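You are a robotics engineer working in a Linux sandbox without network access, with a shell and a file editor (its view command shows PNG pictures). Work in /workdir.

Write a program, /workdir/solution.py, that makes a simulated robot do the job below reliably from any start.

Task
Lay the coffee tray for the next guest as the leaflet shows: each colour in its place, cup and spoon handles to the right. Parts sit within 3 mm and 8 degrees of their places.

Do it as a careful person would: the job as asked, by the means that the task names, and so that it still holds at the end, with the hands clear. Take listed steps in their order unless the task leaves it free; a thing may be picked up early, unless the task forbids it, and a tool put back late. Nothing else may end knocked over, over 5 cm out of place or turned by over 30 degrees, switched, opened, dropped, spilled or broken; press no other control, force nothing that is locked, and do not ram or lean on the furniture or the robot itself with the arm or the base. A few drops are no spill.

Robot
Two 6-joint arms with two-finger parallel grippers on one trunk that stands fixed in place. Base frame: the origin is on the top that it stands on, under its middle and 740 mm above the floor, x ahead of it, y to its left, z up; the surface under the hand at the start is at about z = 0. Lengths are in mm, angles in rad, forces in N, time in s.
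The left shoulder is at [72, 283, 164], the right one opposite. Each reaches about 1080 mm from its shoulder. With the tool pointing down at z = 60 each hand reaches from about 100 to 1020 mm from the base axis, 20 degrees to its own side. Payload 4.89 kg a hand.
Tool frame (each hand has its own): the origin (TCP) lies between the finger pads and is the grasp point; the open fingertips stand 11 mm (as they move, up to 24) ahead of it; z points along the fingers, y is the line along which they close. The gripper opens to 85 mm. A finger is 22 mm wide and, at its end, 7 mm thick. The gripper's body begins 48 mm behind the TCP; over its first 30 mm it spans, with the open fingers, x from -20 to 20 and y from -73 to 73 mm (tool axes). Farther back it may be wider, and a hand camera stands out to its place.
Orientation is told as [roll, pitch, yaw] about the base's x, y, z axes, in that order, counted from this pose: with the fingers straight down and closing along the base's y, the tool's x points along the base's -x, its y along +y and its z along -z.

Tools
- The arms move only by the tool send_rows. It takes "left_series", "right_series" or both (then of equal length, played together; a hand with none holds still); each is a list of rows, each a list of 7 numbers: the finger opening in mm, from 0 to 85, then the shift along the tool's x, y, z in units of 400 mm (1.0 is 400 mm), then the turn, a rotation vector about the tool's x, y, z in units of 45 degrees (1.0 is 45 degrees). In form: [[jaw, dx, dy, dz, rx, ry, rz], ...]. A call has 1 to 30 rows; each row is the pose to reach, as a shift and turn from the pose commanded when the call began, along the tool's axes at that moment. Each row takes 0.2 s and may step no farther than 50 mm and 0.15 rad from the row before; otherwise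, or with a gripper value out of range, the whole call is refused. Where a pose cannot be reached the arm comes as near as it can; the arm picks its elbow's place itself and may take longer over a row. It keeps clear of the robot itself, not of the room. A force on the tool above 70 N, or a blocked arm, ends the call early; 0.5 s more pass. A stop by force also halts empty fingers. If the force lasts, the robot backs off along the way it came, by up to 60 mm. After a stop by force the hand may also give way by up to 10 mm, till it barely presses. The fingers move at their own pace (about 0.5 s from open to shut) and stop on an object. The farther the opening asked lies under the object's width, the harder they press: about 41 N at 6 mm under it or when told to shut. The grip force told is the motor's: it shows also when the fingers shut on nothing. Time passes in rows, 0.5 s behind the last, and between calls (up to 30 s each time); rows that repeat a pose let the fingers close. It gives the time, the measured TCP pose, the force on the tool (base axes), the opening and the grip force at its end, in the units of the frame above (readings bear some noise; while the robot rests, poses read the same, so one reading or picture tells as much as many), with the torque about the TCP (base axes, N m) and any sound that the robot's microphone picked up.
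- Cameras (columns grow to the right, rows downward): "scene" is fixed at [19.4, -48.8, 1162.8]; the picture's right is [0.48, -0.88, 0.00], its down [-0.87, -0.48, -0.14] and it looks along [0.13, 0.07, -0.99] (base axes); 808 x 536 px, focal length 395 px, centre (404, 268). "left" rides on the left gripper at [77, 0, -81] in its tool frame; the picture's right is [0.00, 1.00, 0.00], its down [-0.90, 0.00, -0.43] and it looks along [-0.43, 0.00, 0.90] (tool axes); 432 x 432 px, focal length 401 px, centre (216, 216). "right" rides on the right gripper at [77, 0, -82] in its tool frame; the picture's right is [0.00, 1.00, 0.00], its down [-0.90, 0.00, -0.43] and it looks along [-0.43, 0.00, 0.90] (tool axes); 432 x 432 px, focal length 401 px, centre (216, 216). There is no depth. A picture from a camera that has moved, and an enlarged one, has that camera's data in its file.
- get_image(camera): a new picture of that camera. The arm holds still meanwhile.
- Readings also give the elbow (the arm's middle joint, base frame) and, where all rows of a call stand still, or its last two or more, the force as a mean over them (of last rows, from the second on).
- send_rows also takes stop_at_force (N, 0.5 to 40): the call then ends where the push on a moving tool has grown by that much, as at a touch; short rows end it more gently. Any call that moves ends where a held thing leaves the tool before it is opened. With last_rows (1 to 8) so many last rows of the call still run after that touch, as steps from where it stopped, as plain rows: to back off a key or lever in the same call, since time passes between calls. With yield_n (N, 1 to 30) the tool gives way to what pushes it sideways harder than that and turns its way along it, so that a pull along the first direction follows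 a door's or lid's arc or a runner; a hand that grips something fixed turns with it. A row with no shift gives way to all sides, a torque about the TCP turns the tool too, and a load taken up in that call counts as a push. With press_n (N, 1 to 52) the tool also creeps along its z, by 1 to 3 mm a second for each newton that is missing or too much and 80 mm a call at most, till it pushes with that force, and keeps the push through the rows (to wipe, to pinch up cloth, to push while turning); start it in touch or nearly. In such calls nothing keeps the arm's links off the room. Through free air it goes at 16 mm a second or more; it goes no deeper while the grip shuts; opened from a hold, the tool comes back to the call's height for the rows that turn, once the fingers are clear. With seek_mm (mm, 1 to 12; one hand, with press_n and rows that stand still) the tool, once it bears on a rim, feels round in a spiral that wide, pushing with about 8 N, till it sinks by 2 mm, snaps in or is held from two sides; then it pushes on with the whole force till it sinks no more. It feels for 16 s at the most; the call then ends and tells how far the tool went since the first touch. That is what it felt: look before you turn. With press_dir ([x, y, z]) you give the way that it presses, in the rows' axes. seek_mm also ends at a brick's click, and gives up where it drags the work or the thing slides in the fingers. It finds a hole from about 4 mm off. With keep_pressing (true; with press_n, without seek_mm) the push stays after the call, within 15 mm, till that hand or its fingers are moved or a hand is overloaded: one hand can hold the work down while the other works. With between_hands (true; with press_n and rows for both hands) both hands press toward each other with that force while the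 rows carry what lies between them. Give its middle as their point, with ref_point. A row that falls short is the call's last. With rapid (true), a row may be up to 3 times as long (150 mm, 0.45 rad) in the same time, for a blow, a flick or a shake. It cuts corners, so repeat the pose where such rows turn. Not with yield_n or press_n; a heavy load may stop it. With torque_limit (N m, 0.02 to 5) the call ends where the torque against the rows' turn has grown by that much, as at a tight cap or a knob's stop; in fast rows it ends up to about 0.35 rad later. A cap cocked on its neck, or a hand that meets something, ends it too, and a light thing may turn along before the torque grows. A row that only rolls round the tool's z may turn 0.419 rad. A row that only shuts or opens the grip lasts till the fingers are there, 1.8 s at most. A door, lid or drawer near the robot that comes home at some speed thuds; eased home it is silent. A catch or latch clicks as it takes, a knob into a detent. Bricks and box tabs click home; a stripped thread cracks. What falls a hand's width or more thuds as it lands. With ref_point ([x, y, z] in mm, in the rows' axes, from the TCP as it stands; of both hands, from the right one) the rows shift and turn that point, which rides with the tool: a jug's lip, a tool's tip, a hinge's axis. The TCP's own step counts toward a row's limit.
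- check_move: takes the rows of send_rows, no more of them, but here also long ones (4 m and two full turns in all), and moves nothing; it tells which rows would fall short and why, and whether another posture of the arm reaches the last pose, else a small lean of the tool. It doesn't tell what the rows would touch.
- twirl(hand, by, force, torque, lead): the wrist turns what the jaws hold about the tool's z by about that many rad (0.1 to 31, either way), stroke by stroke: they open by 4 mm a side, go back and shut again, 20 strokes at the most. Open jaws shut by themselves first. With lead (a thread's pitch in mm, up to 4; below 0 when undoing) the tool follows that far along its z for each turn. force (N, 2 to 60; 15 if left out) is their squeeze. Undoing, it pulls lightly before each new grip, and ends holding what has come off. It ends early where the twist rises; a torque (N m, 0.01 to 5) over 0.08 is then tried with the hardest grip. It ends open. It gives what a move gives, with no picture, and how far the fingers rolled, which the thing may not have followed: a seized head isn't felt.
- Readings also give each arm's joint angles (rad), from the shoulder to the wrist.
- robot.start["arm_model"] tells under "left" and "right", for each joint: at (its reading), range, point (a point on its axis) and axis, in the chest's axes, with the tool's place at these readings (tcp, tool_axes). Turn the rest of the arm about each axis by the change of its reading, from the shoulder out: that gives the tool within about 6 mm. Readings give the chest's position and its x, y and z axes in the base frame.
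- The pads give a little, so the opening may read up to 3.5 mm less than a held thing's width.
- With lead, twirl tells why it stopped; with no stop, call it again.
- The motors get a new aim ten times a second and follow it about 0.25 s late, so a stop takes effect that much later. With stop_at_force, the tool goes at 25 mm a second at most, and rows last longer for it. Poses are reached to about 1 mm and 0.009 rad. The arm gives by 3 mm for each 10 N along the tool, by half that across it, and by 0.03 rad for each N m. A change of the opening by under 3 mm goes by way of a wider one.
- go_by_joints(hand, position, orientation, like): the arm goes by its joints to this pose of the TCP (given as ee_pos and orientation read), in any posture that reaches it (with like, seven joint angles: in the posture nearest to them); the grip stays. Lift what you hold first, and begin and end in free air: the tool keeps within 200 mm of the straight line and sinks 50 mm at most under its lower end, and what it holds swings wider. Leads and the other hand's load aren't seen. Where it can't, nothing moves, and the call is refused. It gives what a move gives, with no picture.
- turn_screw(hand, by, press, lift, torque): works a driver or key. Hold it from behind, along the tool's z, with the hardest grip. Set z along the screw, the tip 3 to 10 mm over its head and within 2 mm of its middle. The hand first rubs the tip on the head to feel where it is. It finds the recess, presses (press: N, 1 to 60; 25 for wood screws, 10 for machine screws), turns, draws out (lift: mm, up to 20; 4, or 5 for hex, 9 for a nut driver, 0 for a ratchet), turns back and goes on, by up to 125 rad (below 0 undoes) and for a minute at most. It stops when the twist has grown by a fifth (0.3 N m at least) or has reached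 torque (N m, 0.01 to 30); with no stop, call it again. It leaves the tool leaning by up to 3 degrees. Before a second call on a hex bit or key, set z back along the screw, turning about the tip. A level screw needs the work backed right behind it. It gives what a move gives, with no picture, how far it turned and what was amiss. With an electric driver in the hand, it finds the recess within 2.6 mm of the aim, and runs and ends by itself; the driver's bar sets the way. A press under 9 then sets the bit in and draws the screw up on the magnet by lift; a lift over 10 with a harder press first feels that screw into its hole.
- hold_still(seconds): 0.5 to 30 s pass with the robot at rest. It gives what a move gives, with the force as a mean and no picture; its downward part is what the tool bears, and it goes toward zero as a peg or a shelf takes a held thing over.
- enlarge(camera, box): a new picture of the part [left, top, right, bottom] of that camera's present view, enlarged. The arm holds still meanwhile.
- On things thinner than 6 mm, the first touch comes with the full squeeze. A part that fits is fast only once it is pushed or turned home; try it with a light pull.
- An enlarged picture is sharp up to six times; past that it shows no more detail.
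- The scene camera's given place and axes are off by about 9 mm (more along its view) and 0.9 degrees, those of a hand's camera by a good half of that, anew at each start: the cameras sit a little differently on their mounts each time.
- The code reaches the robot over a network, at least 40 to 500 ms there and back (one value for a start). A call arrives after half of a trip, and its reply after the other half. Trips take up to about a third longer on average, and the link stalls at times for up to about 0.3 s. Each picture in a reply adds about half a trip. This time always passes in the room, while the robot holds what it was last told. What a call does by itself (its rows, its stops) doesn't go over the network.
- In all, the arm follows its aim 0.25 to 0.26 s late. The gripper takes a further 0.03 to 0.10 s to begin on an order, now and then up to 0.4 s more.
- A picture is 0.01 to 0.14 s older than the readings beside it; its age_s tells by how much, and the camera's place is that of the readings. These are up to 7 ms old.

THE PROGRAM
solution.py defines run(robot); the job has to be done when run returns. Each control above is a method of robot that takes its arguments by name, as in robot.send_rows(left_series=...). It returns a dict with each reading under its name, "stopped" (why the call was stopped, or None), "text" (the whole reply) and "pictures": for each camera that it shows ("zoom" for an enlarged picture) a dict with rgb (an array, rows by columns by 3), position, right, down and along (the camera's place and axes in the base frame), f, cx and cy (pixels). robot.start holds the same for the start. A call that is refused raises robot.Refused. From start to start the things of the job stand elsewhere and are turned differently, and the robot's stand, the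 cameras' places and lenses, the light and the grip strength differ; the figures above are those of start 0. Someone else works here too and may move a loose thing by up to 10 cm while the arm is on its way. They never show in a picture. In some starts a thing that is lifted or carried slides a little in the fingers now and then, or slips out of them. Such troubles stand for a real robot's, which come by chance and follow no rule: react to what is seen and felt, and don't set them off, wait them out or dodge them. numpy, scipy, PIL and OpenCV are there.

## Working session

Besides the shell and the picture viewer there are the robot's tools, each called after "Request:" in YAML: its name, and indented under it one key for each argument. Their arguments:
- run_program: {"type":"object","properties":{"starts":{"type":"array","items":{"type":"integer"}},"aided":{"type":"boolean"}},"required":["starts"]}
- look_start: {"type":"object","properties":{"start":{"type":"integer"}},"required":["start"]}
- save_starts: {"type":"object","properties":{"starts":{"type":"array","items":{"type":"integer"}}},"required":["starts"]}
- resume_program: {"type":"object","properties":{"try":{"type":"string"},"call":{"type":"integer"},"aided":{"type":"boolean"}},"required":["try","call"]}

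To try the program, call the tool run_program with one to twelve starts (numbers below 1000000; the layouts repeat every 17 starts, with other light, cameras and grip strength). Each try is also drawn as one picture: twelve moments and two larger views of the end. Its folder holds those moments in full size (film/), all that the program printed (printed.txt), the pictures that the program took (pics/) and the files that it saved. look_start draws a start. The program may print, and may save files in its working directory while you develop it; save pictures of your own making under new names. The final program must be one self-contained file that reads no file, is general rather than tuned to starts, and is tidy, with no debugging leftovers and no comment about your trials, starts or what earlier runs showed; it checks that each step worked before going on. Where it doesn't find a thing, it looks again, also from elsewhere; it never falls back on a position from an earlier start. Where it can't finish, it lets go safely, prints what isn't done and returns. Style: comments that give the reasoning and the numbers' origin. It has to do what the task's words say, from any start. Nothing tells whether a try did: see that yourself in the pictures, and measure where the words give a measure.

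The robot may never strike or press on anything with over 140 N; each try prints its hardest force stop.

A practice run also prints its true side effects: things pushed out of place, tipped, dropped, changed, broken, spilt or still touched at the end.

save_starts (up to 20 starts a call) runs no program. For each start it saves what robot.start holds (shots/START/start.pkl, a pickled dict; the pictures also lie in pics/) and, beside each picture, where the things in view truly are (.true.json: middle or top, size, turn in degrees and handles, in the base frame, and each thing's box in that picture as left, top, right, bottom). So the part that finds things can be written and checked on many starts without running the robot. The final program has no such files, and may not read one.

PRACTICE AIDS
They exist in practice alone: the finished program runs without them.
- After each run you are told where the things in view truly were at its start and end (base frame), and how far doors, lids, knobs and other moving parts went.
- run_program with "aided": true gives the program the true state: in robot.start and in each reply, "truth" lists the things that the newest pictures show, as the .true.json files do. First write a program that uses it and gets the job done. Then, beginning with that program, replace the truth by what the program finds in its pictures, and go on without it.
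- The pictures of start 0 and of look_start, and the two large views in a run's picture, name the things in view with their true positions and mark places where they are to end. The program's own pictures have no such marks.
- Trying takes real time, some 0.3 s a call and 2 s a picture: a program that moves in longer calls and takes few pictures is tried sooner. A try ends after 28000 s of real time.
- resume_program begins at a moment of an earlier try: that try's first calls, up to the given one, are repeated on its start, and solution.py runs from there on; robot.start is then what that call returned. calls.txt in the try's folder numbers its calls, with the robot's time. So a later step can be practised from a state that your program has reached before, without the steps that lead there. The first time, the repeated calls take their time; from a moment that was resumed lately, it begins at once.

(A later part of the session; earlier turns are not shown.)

```bash
cd /workdir && ls && wc -l src/*.py && cat src/a_head.py src/b_things.py
```

```text
a.out
b.out
ba.npy
ba.py
build.sh
ck.py
core.py
dv.py
ed.py
leaf.py
mont.py
pics
prof.py
prof2.py
runs
shots
sm.py
solution.py
src
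src_old
src_v2
start0
t1.py
t10.py
t11.py
t12.py
t13.py
t14.py
t15.py
t16.py
t17.py
t18.py
t19.py
t2.py
t20.py
t21.py
t22.py
t23.py
t24.py
t25.py
t26.py
t27.py
t28.py
t29.py
t3.py
t4.py
t5.out
t5.py
t6.py
t7.py
t8.py
t9.py
v
vis.py
x2.py
x3.py
x4.py
xlib.py
  127 src/a_head.py
  155 src/b_things.py
  466 src/c_vision.py
  341 src/d_arm.py
  609 src/e_job.py
  123 src/e_job0.py
   78 src/z_dev.py
 1899 total
"""Lay the coffee tray as its leaflet shows.

The hand cameras do all the measuring. The program
  1. finds the tray and, on its pattern of seats, calibrates each hand camera's mount,
  2. reads from the leaflet's "FROM ABOVE" panel which colour goes where,
  3. surveys the table for the parts,
  4. lays them in the leaflet's order: a close look, the grip, a look at how the part sits in
     the fingers, a guarded descent, and a look at the result,
  5. checks the whole tray once more and moves the hands clear.

Lengths are in mm, angles in rad, and poses are 4 x 4 matrices in the base frame.
"""
import itertools
from contextlib import suppress
from dataclasses import dataclass, field

import cv2
import numpy as np
from scipy import ndimage
from scipy.optimize import linear_sum_assignment
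from scipy.spatial.transform import Rotation

inv = np.linalg.inv
norm = np.linalg.norm


class Mishap(Exception):
    """A step did not go as planned; the caller may look again and retry."""


class NotFound(Mishap):
    """All the looking that could be done has been done."""


# ---------------------------------------------------------------------------------- geometry

def frame(position=(0, 0, 0), yaw=0.0, pitch=0.0, roll=0.0):
    (cr, cp, cy), (sr, sp, sy) = np.cos([roll, pitch, yaw]), np.sin([roll, pitch, yaw])
    return np.array([[cy * cp, cy * sp * sr - sy * cr, cy * sp * cr + sy * sr, position[0]],
                     [sy * cp, sy * sp * sr + cy * cr, sy * sp * cr - cy * sr, position[1]],
                     [-sp, cp * sr, cp * cr, position[2]],
                     [0, 0, 0, 1]])


# The tool's axes when its orientation reads [0, 0, 0].
FINGERS_DOWN = np.diag([-1.0, 1.0, -1.0, 1.0])


def tool_frame(position, yaw=0.0, pitch=0.0, roll=0.0):
    return frame(position, yaw, pitch, roll) @ FINGERS_DOWN


def angles(pose):
    """Yaw, pitch and roll, as frame() takes them."""
    return np.array([np.arctan2(pose[1, 0], pose[0, 0]), np.arcsin(np.clip(-pose[2, 0], -1, 1)),
                     np.arctan2(pose[2, 1], pose[2, 2])])


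def rotvec(pose):
    return Rotation.from_matrix(pose[:3, :3]).as_rotvec()


def apply(pose, points):
    return np.asarray(points, float) @ pose[:3, :3].T + pose[:3, 3]


def shifted(pose, shift):
    return frame(shift) @ pose


def above(pose, height):
    return shifted(pose, (0, 0, height))


def between(start, end, share):
    pose = shifted(start, share * (end[:3, 3] - start[:3, 3]))
    pose[:3, :3] = start[:3, :3] @ Rotation.from_rotvec(share * rotvec(inv(start) @ end)).as_matrix()
    return pose


def distance(first, second):
    """How far two poses differ; a turn counts as it moves a point 100 mm out."""
    return np.hypot(norm(first[:3, 3] - second[:3, 3]), 100 * norm(rotvec(inv(first) @ second)))


def tilt_of(pose):
    return np.arccos(np.clip(pose[2, 2], -1, 1))


def upright(pose):
    return tilt_of(pose) < 0.3


def unit(vectors):
    return vectors / np.maximum(norm(vectors, axis=-1, keepdims=True), 1e-9)


def ring(radius, z, centre=(0, 0), count=48):
    turn = np.arange(count) * 2 * np.pi / count
    return np.c_[centre[0] + radius * np.cos(turn), centre[1] + radius * np.sin(turn),
                 np.full(count, float(z))]


def lathe(*profile):
    return np.vstack([ring(radius, z) for radius, z in profile])


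def oblong(half_x, half_y, z, centre=(0, 0)):
    return np.array([[centre[0] + sx * half_x, centre[1] + sy * half_y, z]
                     for sx, sy in ((1, 1), (-1, 1), (-1, -1), (1, -1))], float)


def block(half_x, half_y, bottom, top, centre=(0, 0)):
    return np.vstack([oblong(half_x, half_y, z, centre) for z in (bottom, top)])


def rounded(half_x, half_y, top, radius):
    """A block whose edges are rounded."""
    corners = block(half_x - radius, half_y - radius, radius, top - radius)
    ways = unit(np.array(list(itertools.product((0, 1), repeat=3))[1:], float))
    return np.vstack([corner + radius * ways * np.sign(corner - (0, 0, top / 2)) for corner in corners])


def grid(xs, ys, z=0.0):
    return np.array([[x, y, z] for x in xs for y in ys], float)


# ------------------------------------------------------------------- the things and their sizes
# Sizes were triangulated from calibrated close-ups of the things themselves.

@dataclass(eq=False)
class Shape:
    """What a camera sees of a thing, in its own frame (origin under its middle, z up)."""
    hulls: list                                 # convex pieces; their union gives the silhouette
    faces: list = field(default_factory=list)   # outlines on its upper side
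    holes: list = field(default_factory=list)   # the same, with the thing outside them
    pale: bool = False      # the faces are known to be paler than all around them


# The tray's frame: origin on the table under its middle, x away from the guest, y to the left.
TRAY_HALF = (115.0, 185.0)
TRAY_TOP, SEAT_FLOOR, TRAY_RIM, HOLDER_TOP, RAIL_TOP, PEG_TOP = 18.0, 9.5, 24.0, 36.5, 26.5, 32.1
SLOTS = [(82.0, y) for y in (128.0, 56.0, -16.0)]
SLOT_HALF, HOLDER_HALF = (5.25, 29.1), (13.0, 112.0)
CAPSULE_SEATS = [(12.0, y) for y in (140.0, 88.0, 36.0, -16.0)]
MILK_SEATS = [(-3.0, -85.0), (-3.0, -140.0)]
POT_SEAT = (66.0, -125.0)
CUP_SEATS = [(-62.0, 130.0), (-62.0, 35.0)]
SPOON_LANES = [(-52.2, -107.4), (-85.2, -107.4)]
RAILS, RAIL_HALF = [(-68.7, -89.0), (-68.7, -146.0)], (30.3, 2.8)
PEGS = [(x + side * 8.3, y) for x, _ in SPOON_LANES for _, y in RAILS for side in (-1, 1)]
RECESSES = ([(seat, 19.1) for seat in CAPSULE_SEATS] + [(seat, 15.3) for seat in MILK_SEATS]
            + [(seat, 24.8) for seat in CUP_SEATS] + [(POT_SEAT, 25.7)])
TRAY = Shape([], [ring(radius, (TRAY_TOP + SEAT_FLOOR) / 2, seat) for seat, radius in RECESSES]
             + [oblong(*SLOT_HALF, HOLDER_TOP, slot) for slot in SLOTS]
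             + [oblong(*RAIL_HALF, RAIL_TOP, rail) for rail in RAILS]
             + [oblong(*HOLDER_HALF, HOLDER_TOP, SLOTS[1]), oblong(*TRAY_HALF, TRAY_RIM)])
TRAY_BLOCKS = ([block(*TRAY_HALF, 0, TRAY_TOP), block(*HOLDER_HALF, 0, HOLDER_TOP, SLOTS[1])]
               + [block(*RAIL_HALF, 0, PEG_TOP, rail) for rail in RAILS]
               + [block(2, TRAY_HALF[1], 0, TRAY_RIM, (s * (TRAY_HALF[0] - 2), 0)) for s in (-1, 1)]
               + [block(TRAY_HALF[0], 2, 0, TRAY_RIM, (0, s * (TRAY_HALF[1] - 2))) for s in (-1, 1)])

# The leaflet's frame: origin under the middle of its lower edge, axes as the tray's. It is an A3
# sheet that leans back on a stand, and its panel shows the tray at a scale of 0.3.
SHEET_HALF, SHEET_TOP, SHEET_LEAN, STAND_DEPTH = 210.0, 265.0, np.radians(60), 193.0
PANEL = frame(pitch=-SHEET_LEAN) @ frame((49.0, -100.8, 0)) @ np.diag([0.3, 0.3, 0.3, 1])
LEAFLET = Shape([], [apply(PANEL, outline) for outline in
                     [oblong(*TRAY_HALF, 0), oblong(*HOLDER_HALF, 0, SLOTS[1]),
                      ring(25.5, 0, POT_SEAT)] + [ring(18.5, 0, seat) for seat in MILK_SEATS]
                     + [ring(23.5, 0, seat) for seat in CUP_SEATS]])

# The job's stretch of table in the tray's frame. The wall is at its back, and other people's
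# things stand beyond its ends.
AREA_X, AREA_Y = (-340.0, 385.0), (-540.0, 500.0)


def tip_lead(opening):
    """How far the fingertips stand ahead of the TCP: 10.7 mm open, 24.6 mm shut, on a 57 mm link."""
    return 10.7 + 0.985 * (np.sqrt(57.15 ** 2 - (opening / 2 - 4.9) ** 2) - 43.04)


@dataclass(eq=False)
class Grip:
    pose: np.ndarray    # of the tool, in the part's frame
    width: float
    cost: float
    opening: float      # of the fingers as they come and go


def grips(width, lowest, depth, yaws=(0,), x=0.0, cost=0.0, leans=(0, 15, 30, 37, 45, 60, 70), play=14):
    """Grips with the tool upright, or leaning (in degrees) about the line along which it closes.

    The lower corner of the 22 mm wide fingertips stays at the height `lowest`, and the part's
    axis crosses the pads `depth` behind their tips. The fingers open `play` wider than the part.
    """
    found = []
    for yaw, lean, side in itertools.product(yaws, np.radians(leans), (1, -1)):
        if lean or side > 0:
            height = lowest + depth * np.cos(lean) + 11 * np.sin(lean)
            crossing = tool_frame((x, 0, height), yaw, side * lean)
            found.append(Grip(crossing @ frame((0, 0, depth - tip_lead(width))), width,
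                              cost + 12 * lean, width + play))
    return found


@dataclass(eq=False)
class Kind:
    """One kind of part. A handle, or a packet's width, lies along its x axis."""
    name: str
    shape: Shape
    patch: np.ndarray       # points that show its colour from above
    tint: tuple             # that colour, see tint(); None where the leaflet has to tell
    grips: list             # all keep the fingertips 2.5 mm or more over the tray
    floor: float = SEAT_FLOOR       # height of its underside when laid
    brim: float = TRAY_TOP          # height of the edge that it passes on its way in
    tipped: list = ()       # (pitch, roll) in degrees in which it can lie after a fall
    round: bool = True
    stand: list = ()        # blocks of the stand on which it waits
    sunk: float = 0.0       # how much of it a slot hides

    def __post_init__(self):
        self.points = np.vstack([hull[::max(1, len(hull) // 16)] for hull in self.shape.hulls])
        self.middle = (self.points.min(0) + self.points.max(0)) / 2
        self.radius = norm(self.points - self.middle, axis=1).max()
        self.waiting = -min((points[:, 2].min() for points in self.stand), default=0.0)


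BOTH_WAYS = np.array([0, np.pi])
TEAL, WHITE = (-0.75, -0.1, -0.45), (0.06, 0.02, 0.3)

# A packet that lies flat is taken by its narrow sides, the fingertips reaching `past` its middle
# plane; the fingers open less then, as its neighbour in the holder is only 16 mm away.
PACKET = Kind("tea packet", Shape([rounded(28, 4.5, 65.8, 2)]),
              grid(np.arange(-24, 25, 4), (-2, 0, 2), 63), None,
              grips(9, 44, 14, BOTH_WAYS)
              + [grip for lean, past in itertools.product((45, 60, 70), (3.7, 1.5))
                 for grip in grips(56, 36, (past - 11 * np.cos(np.radians(lean))) / np.sin(np.radians(lean)),
                                   BOTH_WAYS + np.pi / 2, cost=30 - 3 * past, leans=[lean], play=8)],
              19.0, HOLDER_TOP, [(0, 90), (90, 0)], round=False,
              stand=[block(38, 24, -5, 14)], sunk=14.0)
CAPSULE = Kind("capsule", Shape([lathe((18.5, 0), (18.5, 1.2)),
                                 lathe((15.3, 1.2), (12.3, 25), (10.2, 28.6))], [ring(10.2, 28.6)]),
               lathe((11, 8), (10, 18), (6, 27)), None, grips(28, 11, 8), tipped=[(104, 0), (180, 0)])
MILK = Kind("milk pot", Shape([lathe((13, 0), (15.8, 27.3)), lathe((18.8, 27.3), (18.8, 28.6))],
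                              [ring(18.8, 28.6)]),
            lathe((11, 28.6), (15, 28.6)), (-0.24, 0.35, 0.3), grips(37.6, 14, 14),
            tipped=[(78, 0), (180, 0)])
POT = Kind("sugar pot", Shape([lathe((25, 0), (25, 43.6))], [ring(25, 43.6)], [ring(22.2, 43.6)]),
           ring(23.6, 43.6), TEAL, grips(50, 16, 14), tipped=[(90, 0)])
LID = Kind("lid", Shape([lathe((21, 0), (21, 6)), lathe((25.4, 6), (25.4, 8.8)),
                         lathe((7, 8.8), (8.5, 24), (5.8, 26.7))]),
           lathe((11, 8.8), (16, 8.8), (21, 8.8)), TEAL, grips(17, 11.5, 11),
           SEAT_FLOOR + 43.6 - 6, SEAT_FLOOR + 43.6, [(138, 0)])
CUP = Kind("cup", Shape([lathe((23.5, 0), (27.4, 13), (27.4, 55.7)),
                         block(11.2, 3.2, 19.3, 50.7, (38.2, 0))],
                        [ring(27.4, 55.7)], [ring(24.2, 55.7)]),
           ring(25.8, 55.7), WHITE,
           [grip for askew in (0, 0.35, -0.35, 0.7, -0.7)
            for grip in grips(54.8, 28, 13, BOTH_WAYS + askew, cost=8 * abs(askew))],
           tipped=[(48, 0), (32, 90), (32, -90)], round=False)
# From afar, white china hardly stands out from the grey table but for its lit upper faces.
CUP_RIM = Shape([], CUP.shape.faces, CUP.shape.holes, pale=True)
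CUP_HANDLE = Shape([], [oblong(9.5, 3.1, 47.5, (37.5, 0))], pale=True)
CUP_TOP = Shape([], CUP_RIM.faces + CUP_HANDLE.faces, CUP_RIM.holes, pale=True)
# The camera sees the spoon's bowl only with the tool turned one way, so the other way costs more.
# The shallow grips are for a spoon that lies on the table.
SPOON = Kind("spoon", Shape([block(38.8, 3.4, 0, 4.0, (13.7, 0)),
                             ring(1, 0) * (14.0, 9.6, 0) + (-38.8, 0, 5.0)]),
             grid(np.arange(-20, 50, 2), (0,), 4), (0.05, -0.03, 0.1),
             [grip for (lowest, extra), (yaw, more) in itertools.product(((-3.5, 0), (0.8, 20)),
                                                                         ((0, 0), (np.pi, 15)))
              for grip in grips(7, lowest, 5, [yaw], x=8, cost=extra + more)],
             RAIL_TOP, PEG_TOP, round=False,
             stand=[block(45, 18, -13, -8, (10, 0))]
             + [block(3, 18, -13, 6, (x, 0)) for x in (-18, 39)])

# The leaflet's steps in their order.
STEPS = [(PACKET, SLOTS), (CAPSULE, CAPSULE_SEATS), (MILK, MILK_SEATS), (POT, [POT_SEAT]),
         (LID, [POT_SEAT]), (CUP, CUP_SEATS), (SPOON, SPOON_LANES)]
HANDLE_RIGHT = -np.pi / 2
```

```bash
cd /workdir && cat src/c_vision.py
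```

```text
# ------------------------------------------------------------------------------------- vision

# China and steel stand out from wood most in blue.
PALENESS = unit(np.array([0.1, 0.6, 1.0]))


def camera_frame(picture):
    pose = frame(picture["position"])
    left, _, right = np.linalg.svd(np.c_[picture["right"], picture["down"], picture["along"]])
    pose[:3, :3] = left @ right
    return pose


class View:
    """A picture from a hand camera, whose given pose is corrected by the arm's calibration."""

    def __init__(self, picture, arm):
        self.arm, self.tool = arm, arm.pose
        self.rgb = picture["rgb"].astype(np.float32)
        self.given = camera_frame(picture)
        self.f = picture["f"]
        self.centre = np.array([picture["cx"], picture["cy"]]) - 0.5
        self.size = np.array(self.rgb.shape[1::-1])
        # The square root evens out the contrast of edges in light and dark places.
        self.tones = 16 * np.sqrt(self.rgb + 4)
        self._measure_edges()
        self.open = self._open_pixels(arm.width)
        self.level = -np.inf    # silhouettes below this height are sunk in a seat

    @property
    def pose(self):
        return self.given @ self.arm.mount

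    def project(self, points, pose=None):
        local = apply(inv(self.pose if pose is None else pose), points)
        return local[..., :2] / np.maximum(local[..., 2:], 1) * self.f + self.centre

    def pixel_size(self, point):
        return norm(point - self.pose[:3, 3]) / self.f

    def _measure_edges(self):
        """Per pixel, as complex numbers of length 0 to 1: the way in which it gets darker, and,
        with the angle doubled, the way in which any colour changes."""
        dx = ndimage.gaussian_filter(self.tones, (1, 1, 0), order=(0, 1, 0))
        dy = ndimage.gaussian_filter(self.tones, (1, 1, 0), order=(1, 0, 0))
        gradient = dx + 1j * dy
        power = (abs(gradient) ** 2).sum(-1)
        # Most of any picture is plain, so the median tells the grain.
        self.grain = np.sqrt(np.median(power))
        power += (2 + 2 * self.grain) ** 2
        self.darkening = (-gradient @ PALENESS / np.sqrt(power)).astype(np.complex64)
        self.flow = ((gradient ** 2).sum(-1) / power).astype(np.complex64)

    def _open_pixels(self, width):
        """The pixels that the hand's own fingers leave free."""
        free = np.ones(self.rgb.shape[:2], np.uint8)
        lead = tip_lead(width)
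        for side in (-1, 1):
            finger = np.vstack([oblong(12, 4.7, lead + 1, (0, side * (width / 2 + 3.5))),
                                oblong(14, 14, -30, (0, side * (width / 2 + 13)))])
            corners = self.project(apply(self.tool, finger)).round().astype(np.int32)
            cv2.fillConvexPoly(free, cv2.convexHull(corners), 0)
        return cv2.erode(free, np.ones((5, 5), np.uint8), borderValue=0) > 0

    def hide(self, shape, pose, margin):
        """Leave the pixels of a thing, and so many mm round it, out of what is measured next."""
        covered = np.zeros(self.open.shape, np.uint8)
        for hull in shape.hulls:
            if (apply(inv(self.pose) @ pose, hull)[:, 2] > 30).all():
                corners = self.project(apply(pose, hull)).round().astype(np.int32)
                cv2.fillConvexPoly(covered, cv2.convexHull(corners), 1)
        size = 2 * int(margin / self.pixel_size(pose[:3, 3])) + 1
        self.open = self.open & (cv2.dilate(covered, np.ones((size, size), np.uint8)) == 0)

    def at(self, image, pixels):
        index = np.clip(np.rint(pixels).astype(int), 0, self.size - 1)
        return image[index[..., 1], index[..., 0]]

    def shows(self, points):
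        return self.at(self.open, self.project(points))

    def colour(self, points):
        """Median colour at those of the points that are in the picture."""
        points = points[self.shows(points)]
        if not len(points):
            return np.full(3, np.nan)
        return np.median(self.at(self.rgb, self.project(points)), axis=0)

    def find_edges(self, pixels, normals, reach, darkening=False):
        """Distance along each normal to the strongest edge within reach, and its strength."""
        steps = np.arange(-reach - 2, reach + 2.25, 0.5)
        line = (pixels[:, None] + normals[:, None] * steps[:, None]).astype(np.float32)
        tones = cv2.remap(self.tones, line[..., 0], line[..., 1], cv2.INTER_LINEAR,
                          borderMode=cv2.BORDER_REPLICATE)
        slope = 2 * ndimage.gaussian_filter1d(tones, 1.5, axis=1, order=1)
        strength = -slope @ PALENESS if darkening else norm(slope, axis=-1)
        peaks = np.zeros_like(strength)
        peaks[:, 1:-1] = strength[:, 1:-1] * ((strength[:, 1:-1] >= strength[:, :-2])
                                              & (strength[:, 1:-1] > strength[:, 2:]))
        best = (peaks * np.exp(-(steps / reach) ** 2 / 2))[:, 3:-3].argmax(1) + 3
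        rows = np.arange(len(best))
        before, peak, after = (strength[rows, best + k] for k in (-1, 0, 1))
        between = np.clip((before - after) / np.minimum(before - 2 * peak + after, -1e-6), -1, 1)
        return steps[best] + between / 4, peaks[rows, best]


def along_polygon(corners, pixels, spacing):
    """Evenly spaced points of a closed polygon, with the outward normals of its picture."""
    sides = np.roll(pixels, -1, 0) - pixels
    lengths = norm(sides, axis=1)
    ends = np.cumsum(lengths)
    spacing = max(spacing, ends[-1] / 500)
    run = np.arange(min(spacing, ends[-1]) / 2, ends[-1], spacing)
    side = np.searchsorted(ends, run)
    share = 1 - (ends[side] - run) / lengths[side]
    points = corners[side] + share[:, None] * (np.roll(corners, -1, 0) - corners)[side]
    turning = np.sign((pixels[:, 0] * sides[:, 1] - pixels[:, 1] * sides[:, 0]).sum())
    return points, turning * unit(sides[side, ::-1] * (1, -1))


def outline(shape, pose, view, spacing=4.0):
    """Points (in the thing's frame) on the edges that the view should show, and their normals."""
    camera = inv(pose) @ view.pose
    hulls = []
    for piece in shape.hulls:
        pixels = view.project(piece, camera)
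        corners = cv2.convexHull(pixels.astype(np.float32), returnPoints=False)[:, 0]
        hulls.append((piece[corners], pixels[corners]))
    found = []
    for index, (corners, pixels) in enumerate(hulls):
        points, normals = along_polygon(corners, pixels, spacing)
        outside = view.project(points, camera) + 0.5 * normals
        bare = apply(pose, points)[:, 2] > view.level
        for _, other in hulls[:index] + hulls[index + 1:]:
            sides, rays = np.roll(other, -1, 0) - other, outside[:, None] - other
            bare &= (sides[:, 0] * rays[..., 1] - sides[:, 1] * rays[..., 0] < 0).any(1)
        found.append((points[bare], normals[bare]))
    for faces, outward in ((shape.faces, 1), (shape.holes, -1)):
        for face in faces:
            if shape.pale or camera[2, 3] > face[0, 2]:
                points, normals = along_polygon(face, view.project(face, camera), spacing)
                found.append((points, outward * normals))
    return np.vstack([f[0] for f in found]), np.vstack([f[1] for f in found])


def scores_of(view, shape, pose, shifts, spacing=4.0, share=0.7):
    """How well the picture's edges follow the outline at each shift: near 1 on it, 0 off it.

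    An outline of which less than `share` is in sight must not score fully on its few points.
    """
    points, normals = outline(shape, pose, view, spacing)
    pixels = view.project(apply(pose, points) + shifts[:, None])
    ways = normals[:, 0] - 1j * normals[:, 1]
    if shape.pale:
        match = (view.at(view.darkening, pixels) * ways).real
        match *= abs(match)
    else:
        match = (view.at(view.flow, pixels) * ways ** 2).real
    # Points of a rare direction weigh more, or any straight edge would pass for a long thing.
    weights = ((normals @ normals.T) ** 16).sum(1) ** -0.5
    seen = view.at(view.open, pixels) * weights
    return (match * seen).sum(-1) / np.maximum(seen.sum(-1), share * weights.sum() + 1e-6)


def score_of(view, shape, pose, share=0.7):
    return float(scores_of(view, shape, pose, np.zeros((1, 3)), share=share)[0])


def search(view, shape, poses, middle, half, least):
    """Slide the poses over the table within `half` of `middle`; good fits as (score, pose).

    An outline changes with the line of sight, so it is drawn anew for each tile.
    """
    reach = np.vstack(shape.hulls + shape.faces)
    spacing = max(4.0, np.ptp(reach, axis=0).max() / view.pixel_size(middle) / 12)
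    step = 1.5 * view.pixel_size(middle)
    tiles = np.ceil(np.array(half) / (40 * step)).astype(int)
    tile = np.array(half) / tiles
    shifts = grid(*(np.arange(-h, h, step) for h in tile))
    hits = []
    for centre in middle + grid(*(h * (2 * np.arange(n) + 1 - n) for h, n in zip(tile, tiles))):
        centre[2] = 0
        inside = shifts[view.shows(centre + shifts + apply(poses[0], reach.mean(0)) * (0, 0, 1))]
        for pose in poses if len(inside) else ():
            pose = shifted(pose, centre)
            # A sparse outline weeds out most places before the whole one is tried.
            rough = scores_of(view, shape, pose, inside, 3 * spacing)
            likely = inside[np.argsort(-rough)[:min(150, (rough > 0.6 * least).sum())]]
            hits += [(score, shifted(pose, shift)) for score, shift
                     in zip(scores_of(view, shape, pose, likely, spacing), likely) if score > least]
    best = []
    for score, pose in sorted(hits, key=lambda hit: -hit[0]):
        if all(norm(pose[:2, 3] - other[:2, 3]) > 12 for _, other in best):
            best.append((score, pose))
    return best


def fit_edges(model, spread, reaches):
    """Parameters (starting from 0) that draw a model onto the edges of pictures.

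    model(parameters) gives per picture (view, place, normals, darkening), where place(parameters)
    are the pixels of its outline points. spread is how far each parameter is expected to be off.
    """
    spread = np.asarray(spread, float)
    values = np.zeros(len(spread))
    for reach in reaches:
        slopes, misses = [], []
        for view, place, normals, darkening in model(values):
            pixels = place(values)
            offset, strength = view.find_edges(pixels, normals, reach, darkening)
            good = view.at(view.open, pixels) & (strength > 2 + 2 * view.grain)
            slopes.append(np.stack([((place(values + 1e-3 * change) - pixels) * normals).sum(1)
                                    for change in np.diag(spread)], 1)[good] / 1e-3)
            misses.append(offset[good])
        slopes, misses = np.vstack(slopes), np.concatenate(misses)
        # Reweighted least squares: edges that belong to something else lose their say.
        change = np.zeros(len(spread))
        for scale in np.geomspace(reach, max(reach / 5, 0.5), 6):
            weights = 1 / (1 + ((misses - slopes @ change) / scale) ** 2) ** 2
            change = np.linalg.solve(slopes.T @ (slopes * weights[:, None]) + np.eye(len(spread)),
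                                     slopes.T @ (weights * misses) - values / spread)
        values = values + change * spread
    return values


def refine(views, shape, pose, moves, reaches=(5, 3, 2), share=0.7):
    """(score, pose) after correcting a pose by the given moves to fit the views' edges.

    moves is (axes, spread): a frame, and the expected error of a shift along and a turn about its
    x, y and z axes, 0 for what cannot change.
    """
    axes, spread = moves[0], np.array(moves[1], float)
    free, back = spread > 0, inv(axes) @ pose

    def posed(values):
        change = np.zeros(6)
        change[free] = values
        return axes @ frame(change[:3], *change[:2:-1]) @ back

    def model(values):
        for view in views:
            points, normals = outline(shape, posed(values), view)
            yield (view, lambda v, view=view, points=points: view.project(apply(posed(v), points)),
                   normals, shape.pale)

    pose = posed(fit_edges(model, spread[free], reaches))
    return np.mean([score_of(view, shape, pose, share) for view in views]), pose


def on_table(pose, turning=True):
    """The moves of a thing that rests on a level surface."""
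    return frame(pose[:3, 3]), (5, 5, 0, 0, 0, 0.1 if turning else 0)


def tint(colour, white):
    """A colour against the grey table's, as logarithms: red to green, blue to green, brightness."""
    logs = np.log(np.maximum(colour / white, 0.02))
    return np.array([logs[0] - logs[1], logs[2] - logs[1], logs.mean()])


def likeness(seen, wanted):
    """From 0 to 1. Shade and gloss change a tint's strength and brightness more than its hue."""
    chroma = complex(*wanted[:2])
    miss = (seen[..., 0] + 1j * seen[..., 1] - chroma) * np.exp(-1j * np.angle(chroma))
    return np.exp(-((miss.real / (0.15 + 0.25 * abs(chroma))) ** 2
                    + (miss.imag / (0.15 + 0.08 * abs(chroma))) ** 2
                    + ((seen[..., 2] - wanted[2]) / 0.5) ** 2) / 2)


def best_of(fits):
    return max(fits, key=lambda fit: fit[0])


def sharpen(view, kind, pose):
    """(score, pose) of a resting part, from a rough sighting in a view from above."""
    if kind is not CUP or not upright(pose):
        return refine([view], kind.shape, pose, on_table(pose, not (kind.round and upright(pose))), (3, 2))
    pose = refine([view], CUP_RIM, pose, on_table(pose, False), (3, 2))[1]
    pose = max((pose @ frame(yaw=yaw) for yaw in np.radians(np.arange(0, 360, 2))),
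               key=lambda pose: score_of(view, CUP_HANDLE, pose))
    return refine([view], CUP_TOP, pose, on_table(pose), (3, 2))


def locate(view, kind, pose, within, from_above=True):
    """(score, pose) of a resting part that is expected within so many mm of a pose.

    Only a view from above shows where a cup's handle points.
    """
    cup = kind is CUP and upright(pose)
    start = shifted(pose, -pose[:3, 3] * (1, 1, 0))
    turns = (0,) if kind.round or cup else (0, -0.04, 0.04, -0.08, 0.08)
    view.level = pose[2, 3] + kind.sunk if kind.sunk and upright(pose) else -np.inf
    hits = search(view, CUP_RIM if cup and from_above else kind.shape,
                  [frame(yaw=turn) @ start for turn in turns], pose[:3, 3], (within, within), 0.25)
    if not hits:
        fit = 0.0, pose
    elif cup and not from_above:
        fit = refine([view], kind.shape, hits[0][1], on_table(hits[0][1], False), (3, 2))
    else:
        fit = sharpen(view, kind, hits[0][1])
    view.level = -np.inf
    return fit


def resting_poses(kind, pixel, level):
    """For each way in which a part can rest on a level: its poses at all turns, 3 pixels apart."""
    groups = []
    for pitch, roll in np.radians([(0, 0), *kind.tipped]):
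        pose = frame(pitch=pitch, roll=roll) @ frame(-kind.middle)
        pose = above(pose, level - apply(pose, kind.points)[:, 2].min())
        span = np.pi if kind is PACKET else 2 * np.pi
        step = span if kind.round and abs(np.cos(pitch)) > 0.99 else 3 * pixel / kind.radius
        groups.append([frame(yaw=yaw) @ pose for yaw in np.arange(0, span, step)])
    return groups


def locate_stray(top, side, kind, middle):
    """(score, pose) of a part that lies anyhow near a point, from two views of it."""
    views, fits, leaning = [top, side], [], []
    near = grid(*[np.arange(-6, 6.1, 1.0)] * 2)
    for poses in resting_poses(kind, top.pixel_size(middle), TRAY_TOP / 2):
        for _, pose in search(top, kind.shape, poses, middle, (30, 30), 0.2)[:1]:
            # The first view leaves open how far along its line of sight the part is.
            centre = apply(pose, kind.middle)
            sight = (top.pose[:3, 3] - centre) / (top.pose[2, 3] - centre[2])
            for level in {0.0, TRAY_TOP} | ({kind.waiting, kind.floor} if upright(pose) else set()):
                flat = shifted(pose, sight * (level - TRAY_TOP / 2))
                fits.append(refine(views, kind.shape, flat, on_table(flat), (6, 4, 2)))
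            # It may also lean on something.
            rises = np.outer(np.arange(-12, 50, 1.0), sight)
            for tilt in itertools.product(np.arange(-0.6, 0.61, 0.15), repeat=2):
                tilted = frame(centre, 0, *tilt) @ shifted(pose, -centre)
                first = scores_of(top, kind.shape, tilted, near, 6.0)
                tilted = shifted(tilted, near[first.argmax()])
                second = scores_of(side, kind.shape, tilted, rises, 6.0)
                leaning.append((first.max() + second.max(), shifted(tilted, rises[second.argmax()])))
    for _, pose in sorted(leaning, key=lambda fit: -fit[0])[:10]:
        score, pose = refine(views, kind.shape, pose,
                             (frame(apply(pose, kind.middle)), (3, 3, 3, 0.1, 0.1, 0.1)), (6, 4, 3, 2))
        # More freedom always fits a little better, so it is believed only on clear evidence.
        fits.append((score - 0.08, pose))
    score, pose = best_of(fits + [(0.0, frame(middle))])
    log("     stray", ["%.2f t%.0f z%.0f" % (s, np.degrees(tilt_of(p)), apply(p, kind.points)[:, 2].min()) for s, p in sorted(fits, key=lambda f: -f[0])[:4]])
    if kind is CUP and tilt_of(pose) < 0.01:
        pose = sharpen(top, kind, pose)[1]
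    return score, read_packet(views, pose) if kind is PACKET else pose


def read_packet(views, pose):
    """Of the four poses with a packet's outline, the one with its print upright.

    Both faces bear the name between 38 and 50 mm up, and nothing as far from the top.
    """
    def ink(pose):
        spreads = []
        for view in views:
            face = 4.5 * np.sign((inv(pose) @ view.pose)[1, 3])
            band = grid(np.arange(-22, 23), np.arange(40, 49), face)[:, (0, 2, 1)]
            spreads.append(view.at(view.tones, view.project(apply(pose, band))).std(0).sum())
        return sum(spreads)

    pose = max(pose, pose @ frame((0, 0, 2 * PACKET.middle[2]), pitch=np.pi), key=ink)
    # The face that is up will be the one toward the guest, where there is room for the hand.
    turned = pose @ frame(yaw=np.pi)
    return min(pose, turned, key=lambda pose: pose[1, 0] if upright(pose) else pose[2, 1])


def locate_in_hand(view, kind, held):
    """(score, pose in the tool's frame) of a gripped part.

    Between flat pads it can slide down and turn about the line along which they close.
    """
    pads = view.tool @ frame((0, 0, tip_lead(view.arm.width) - 10))
    pads = pads @ frame(pitch=np.arctan2(-pads[2, 0], -pads[2, 2]))     # z now points down
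    pose = refine([view], kind.shape, view.tool @ held, (pads, (0.1, 0.5, 0.1, 0, 0, 0)), (4, 2), 0.4)[1]

    def best_slide(pose, across):
        slides = np.array([(x, 0, z) for x in across for z in np.arange(-4, 22, 0.5)])
        shifts = slides @ pads[:3, :3].T
        scores = scores_of(view, kind.shape, pose, shifts, 6.0, 0.4) - abs(slides) @ (0.01, 0, 0.004)
        return scores.max(), shifted(pose, shifts[scores.argmax()])

    slid = refine([view], kind.shape, best_slide(pose, [0])[1], (pads, (0.3, 0.3, 1, 0, 0, 0)), (3, 2), 0.4)
    options = []
    for turn in np.radians(np.arange(-60, 61, 3)):
        score, turned = best_slide(pads @ frame(pitch=turn) @ inv(pads) @ pose, np.arange(-8, 8.1, 0.8))
        options.append((score - 0.15 * abs(turn), turned))
    turned = refine([view], kind.shape, best_of(options)[1], (pads, (0.7, 0.3, 0.7, 0, 0.03, 0)), (3, 2), 0.4)
    log("     in hand", *["%.2f %s %.1f |" % (s, (p - view.tool @ held)[:3, 3].round(1), np.degrees(rotvec(inv(view.tool) @ p @ inv(held)))[1]) for s, p in (slid, turned)])
    # A turn has to show clearly, as the freer fit always scores a little higher.
    score, pose = turned if turned[0] > slid[0] + 0.17 else slid
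    return score, inv(view.tool) @ pose


def tray_edges(tray, view):
    """The tray's sharpest edges, with normals that point from light to dark.

    A recess shows its pale floor: bounded by the rim on the camera's side, and by the foot of the
    wall on the far side.
    """
    camera = inv(tray) @ view.pose
    found = []
    for seat, radius in RECESSES:
        rim = ring(radius, TRAY_TOP, seat)
        near = (rim[:, :2] - seat) @ unit(camera[:2, 3] - seat) / radius
        rim[near < 0, 2] = SEAT_FLOOR
        flat = view.project(ring(radius, TRAY_TOP, seat), camera)
        sides = np.roll(flat, -1, 0) - np.roll(flat, 1, 0)
        normals = unit(sides[:, ::-1] * (1, -1))
        normals *= np.sign((normals * (flat - flat.mean(0))).sum(1, keepdims=True))
        found.append((rim[abs(near) > 0.3], normals[abs(near) > 0.3]))
    # The slots and the tray itself are dark; the wooden holder and pegs are light.
    dark = Shape([block(*TRAY_HALF, 0, TRAY_RIM - 0.5)], [oblong(*SLOT_HALF, HOLDER_TOP, slot) for slot in SLOTS])
    light = Shape([], [oblong(*HOLDER_HALF, HOLDER_TOP, SLOTS[1])] + [oblong(2.7, 2.8, PEG_TOP, peg) for peg in PEGS])
    for shape, spacing, sign in ((dark, 8.0, -1), (light, 6.0, 1)):
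        points, normals = outline(shape, tray, view, spacing)
        found.append((points, sign * normals))
    return np.vstack([f[0] for f in found]), np.vstack([f[1] for f in found])


def calibrate(views, tray):
    """Solve for the camera's mount and the tray's pose together, from views at several turns."""
    arm = views[0].arm
    first_mount = arm.mount

    def unpack(values):
        return (first_mount @ frame(values[:3], *values[3:6]),
                tray @ frame((*values[6:8], 0), values[8]))

    def model(values):
        arm.mount, pose = unpack(values)
        for view in views:
            points, normals = tray_edges(pose, view)

            def place(v, view=view, points=points):
                mount, pose = unpack(v)
                return view.project(apply(pose, points), view.given @ mount)
            yield view, place, normals, True

    # The mount is off by about 5 mm and half a degree.
    values = fit_edges(model, [6] * 3 + [0.01] * 3 + [8, 8, 0.03], (14, 10, 6, 4, 3, 2))
    arm.mount, tray = unpack(values)
    return tray, min(tray_match(tray, view) for view in views)


def follow_tray(tray, view, spread):
    """The tray's pose as this view shows it, if it is about `spread` mm off at most."""
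    def posed(values):
        return tray @ frame((*values[:2], 0), values[2])

    def model(values):
        points, normals = tray_edges(posed(values), view)
        return [(view, lambda v: view.project(apply(posed(v), points)), normals, True)]

    return posed(fit_edges(model, (spread, spread, spread / 200), (3 + 3 * spread, 3, 2)))


def tray_match(tray, view):
    """The share of the tray's visible edges that lie within 0.8 mm of where they should."""
    points, normals = tray_edges(tray, view)
    points = apply(tray, points)
    pixels = view.project(points)
    offset, strength = view.find_edges(pixels, normals, 4, darkening=True)
    seen = view.at(view.open, pixels)
    close = abs(offset) < 0.8 * view.f / norm(points - view.pose[:3, 3], axis=1)
    return (close & (strength > 3) & seen).sum() / max(seen.sum(), 10)
```

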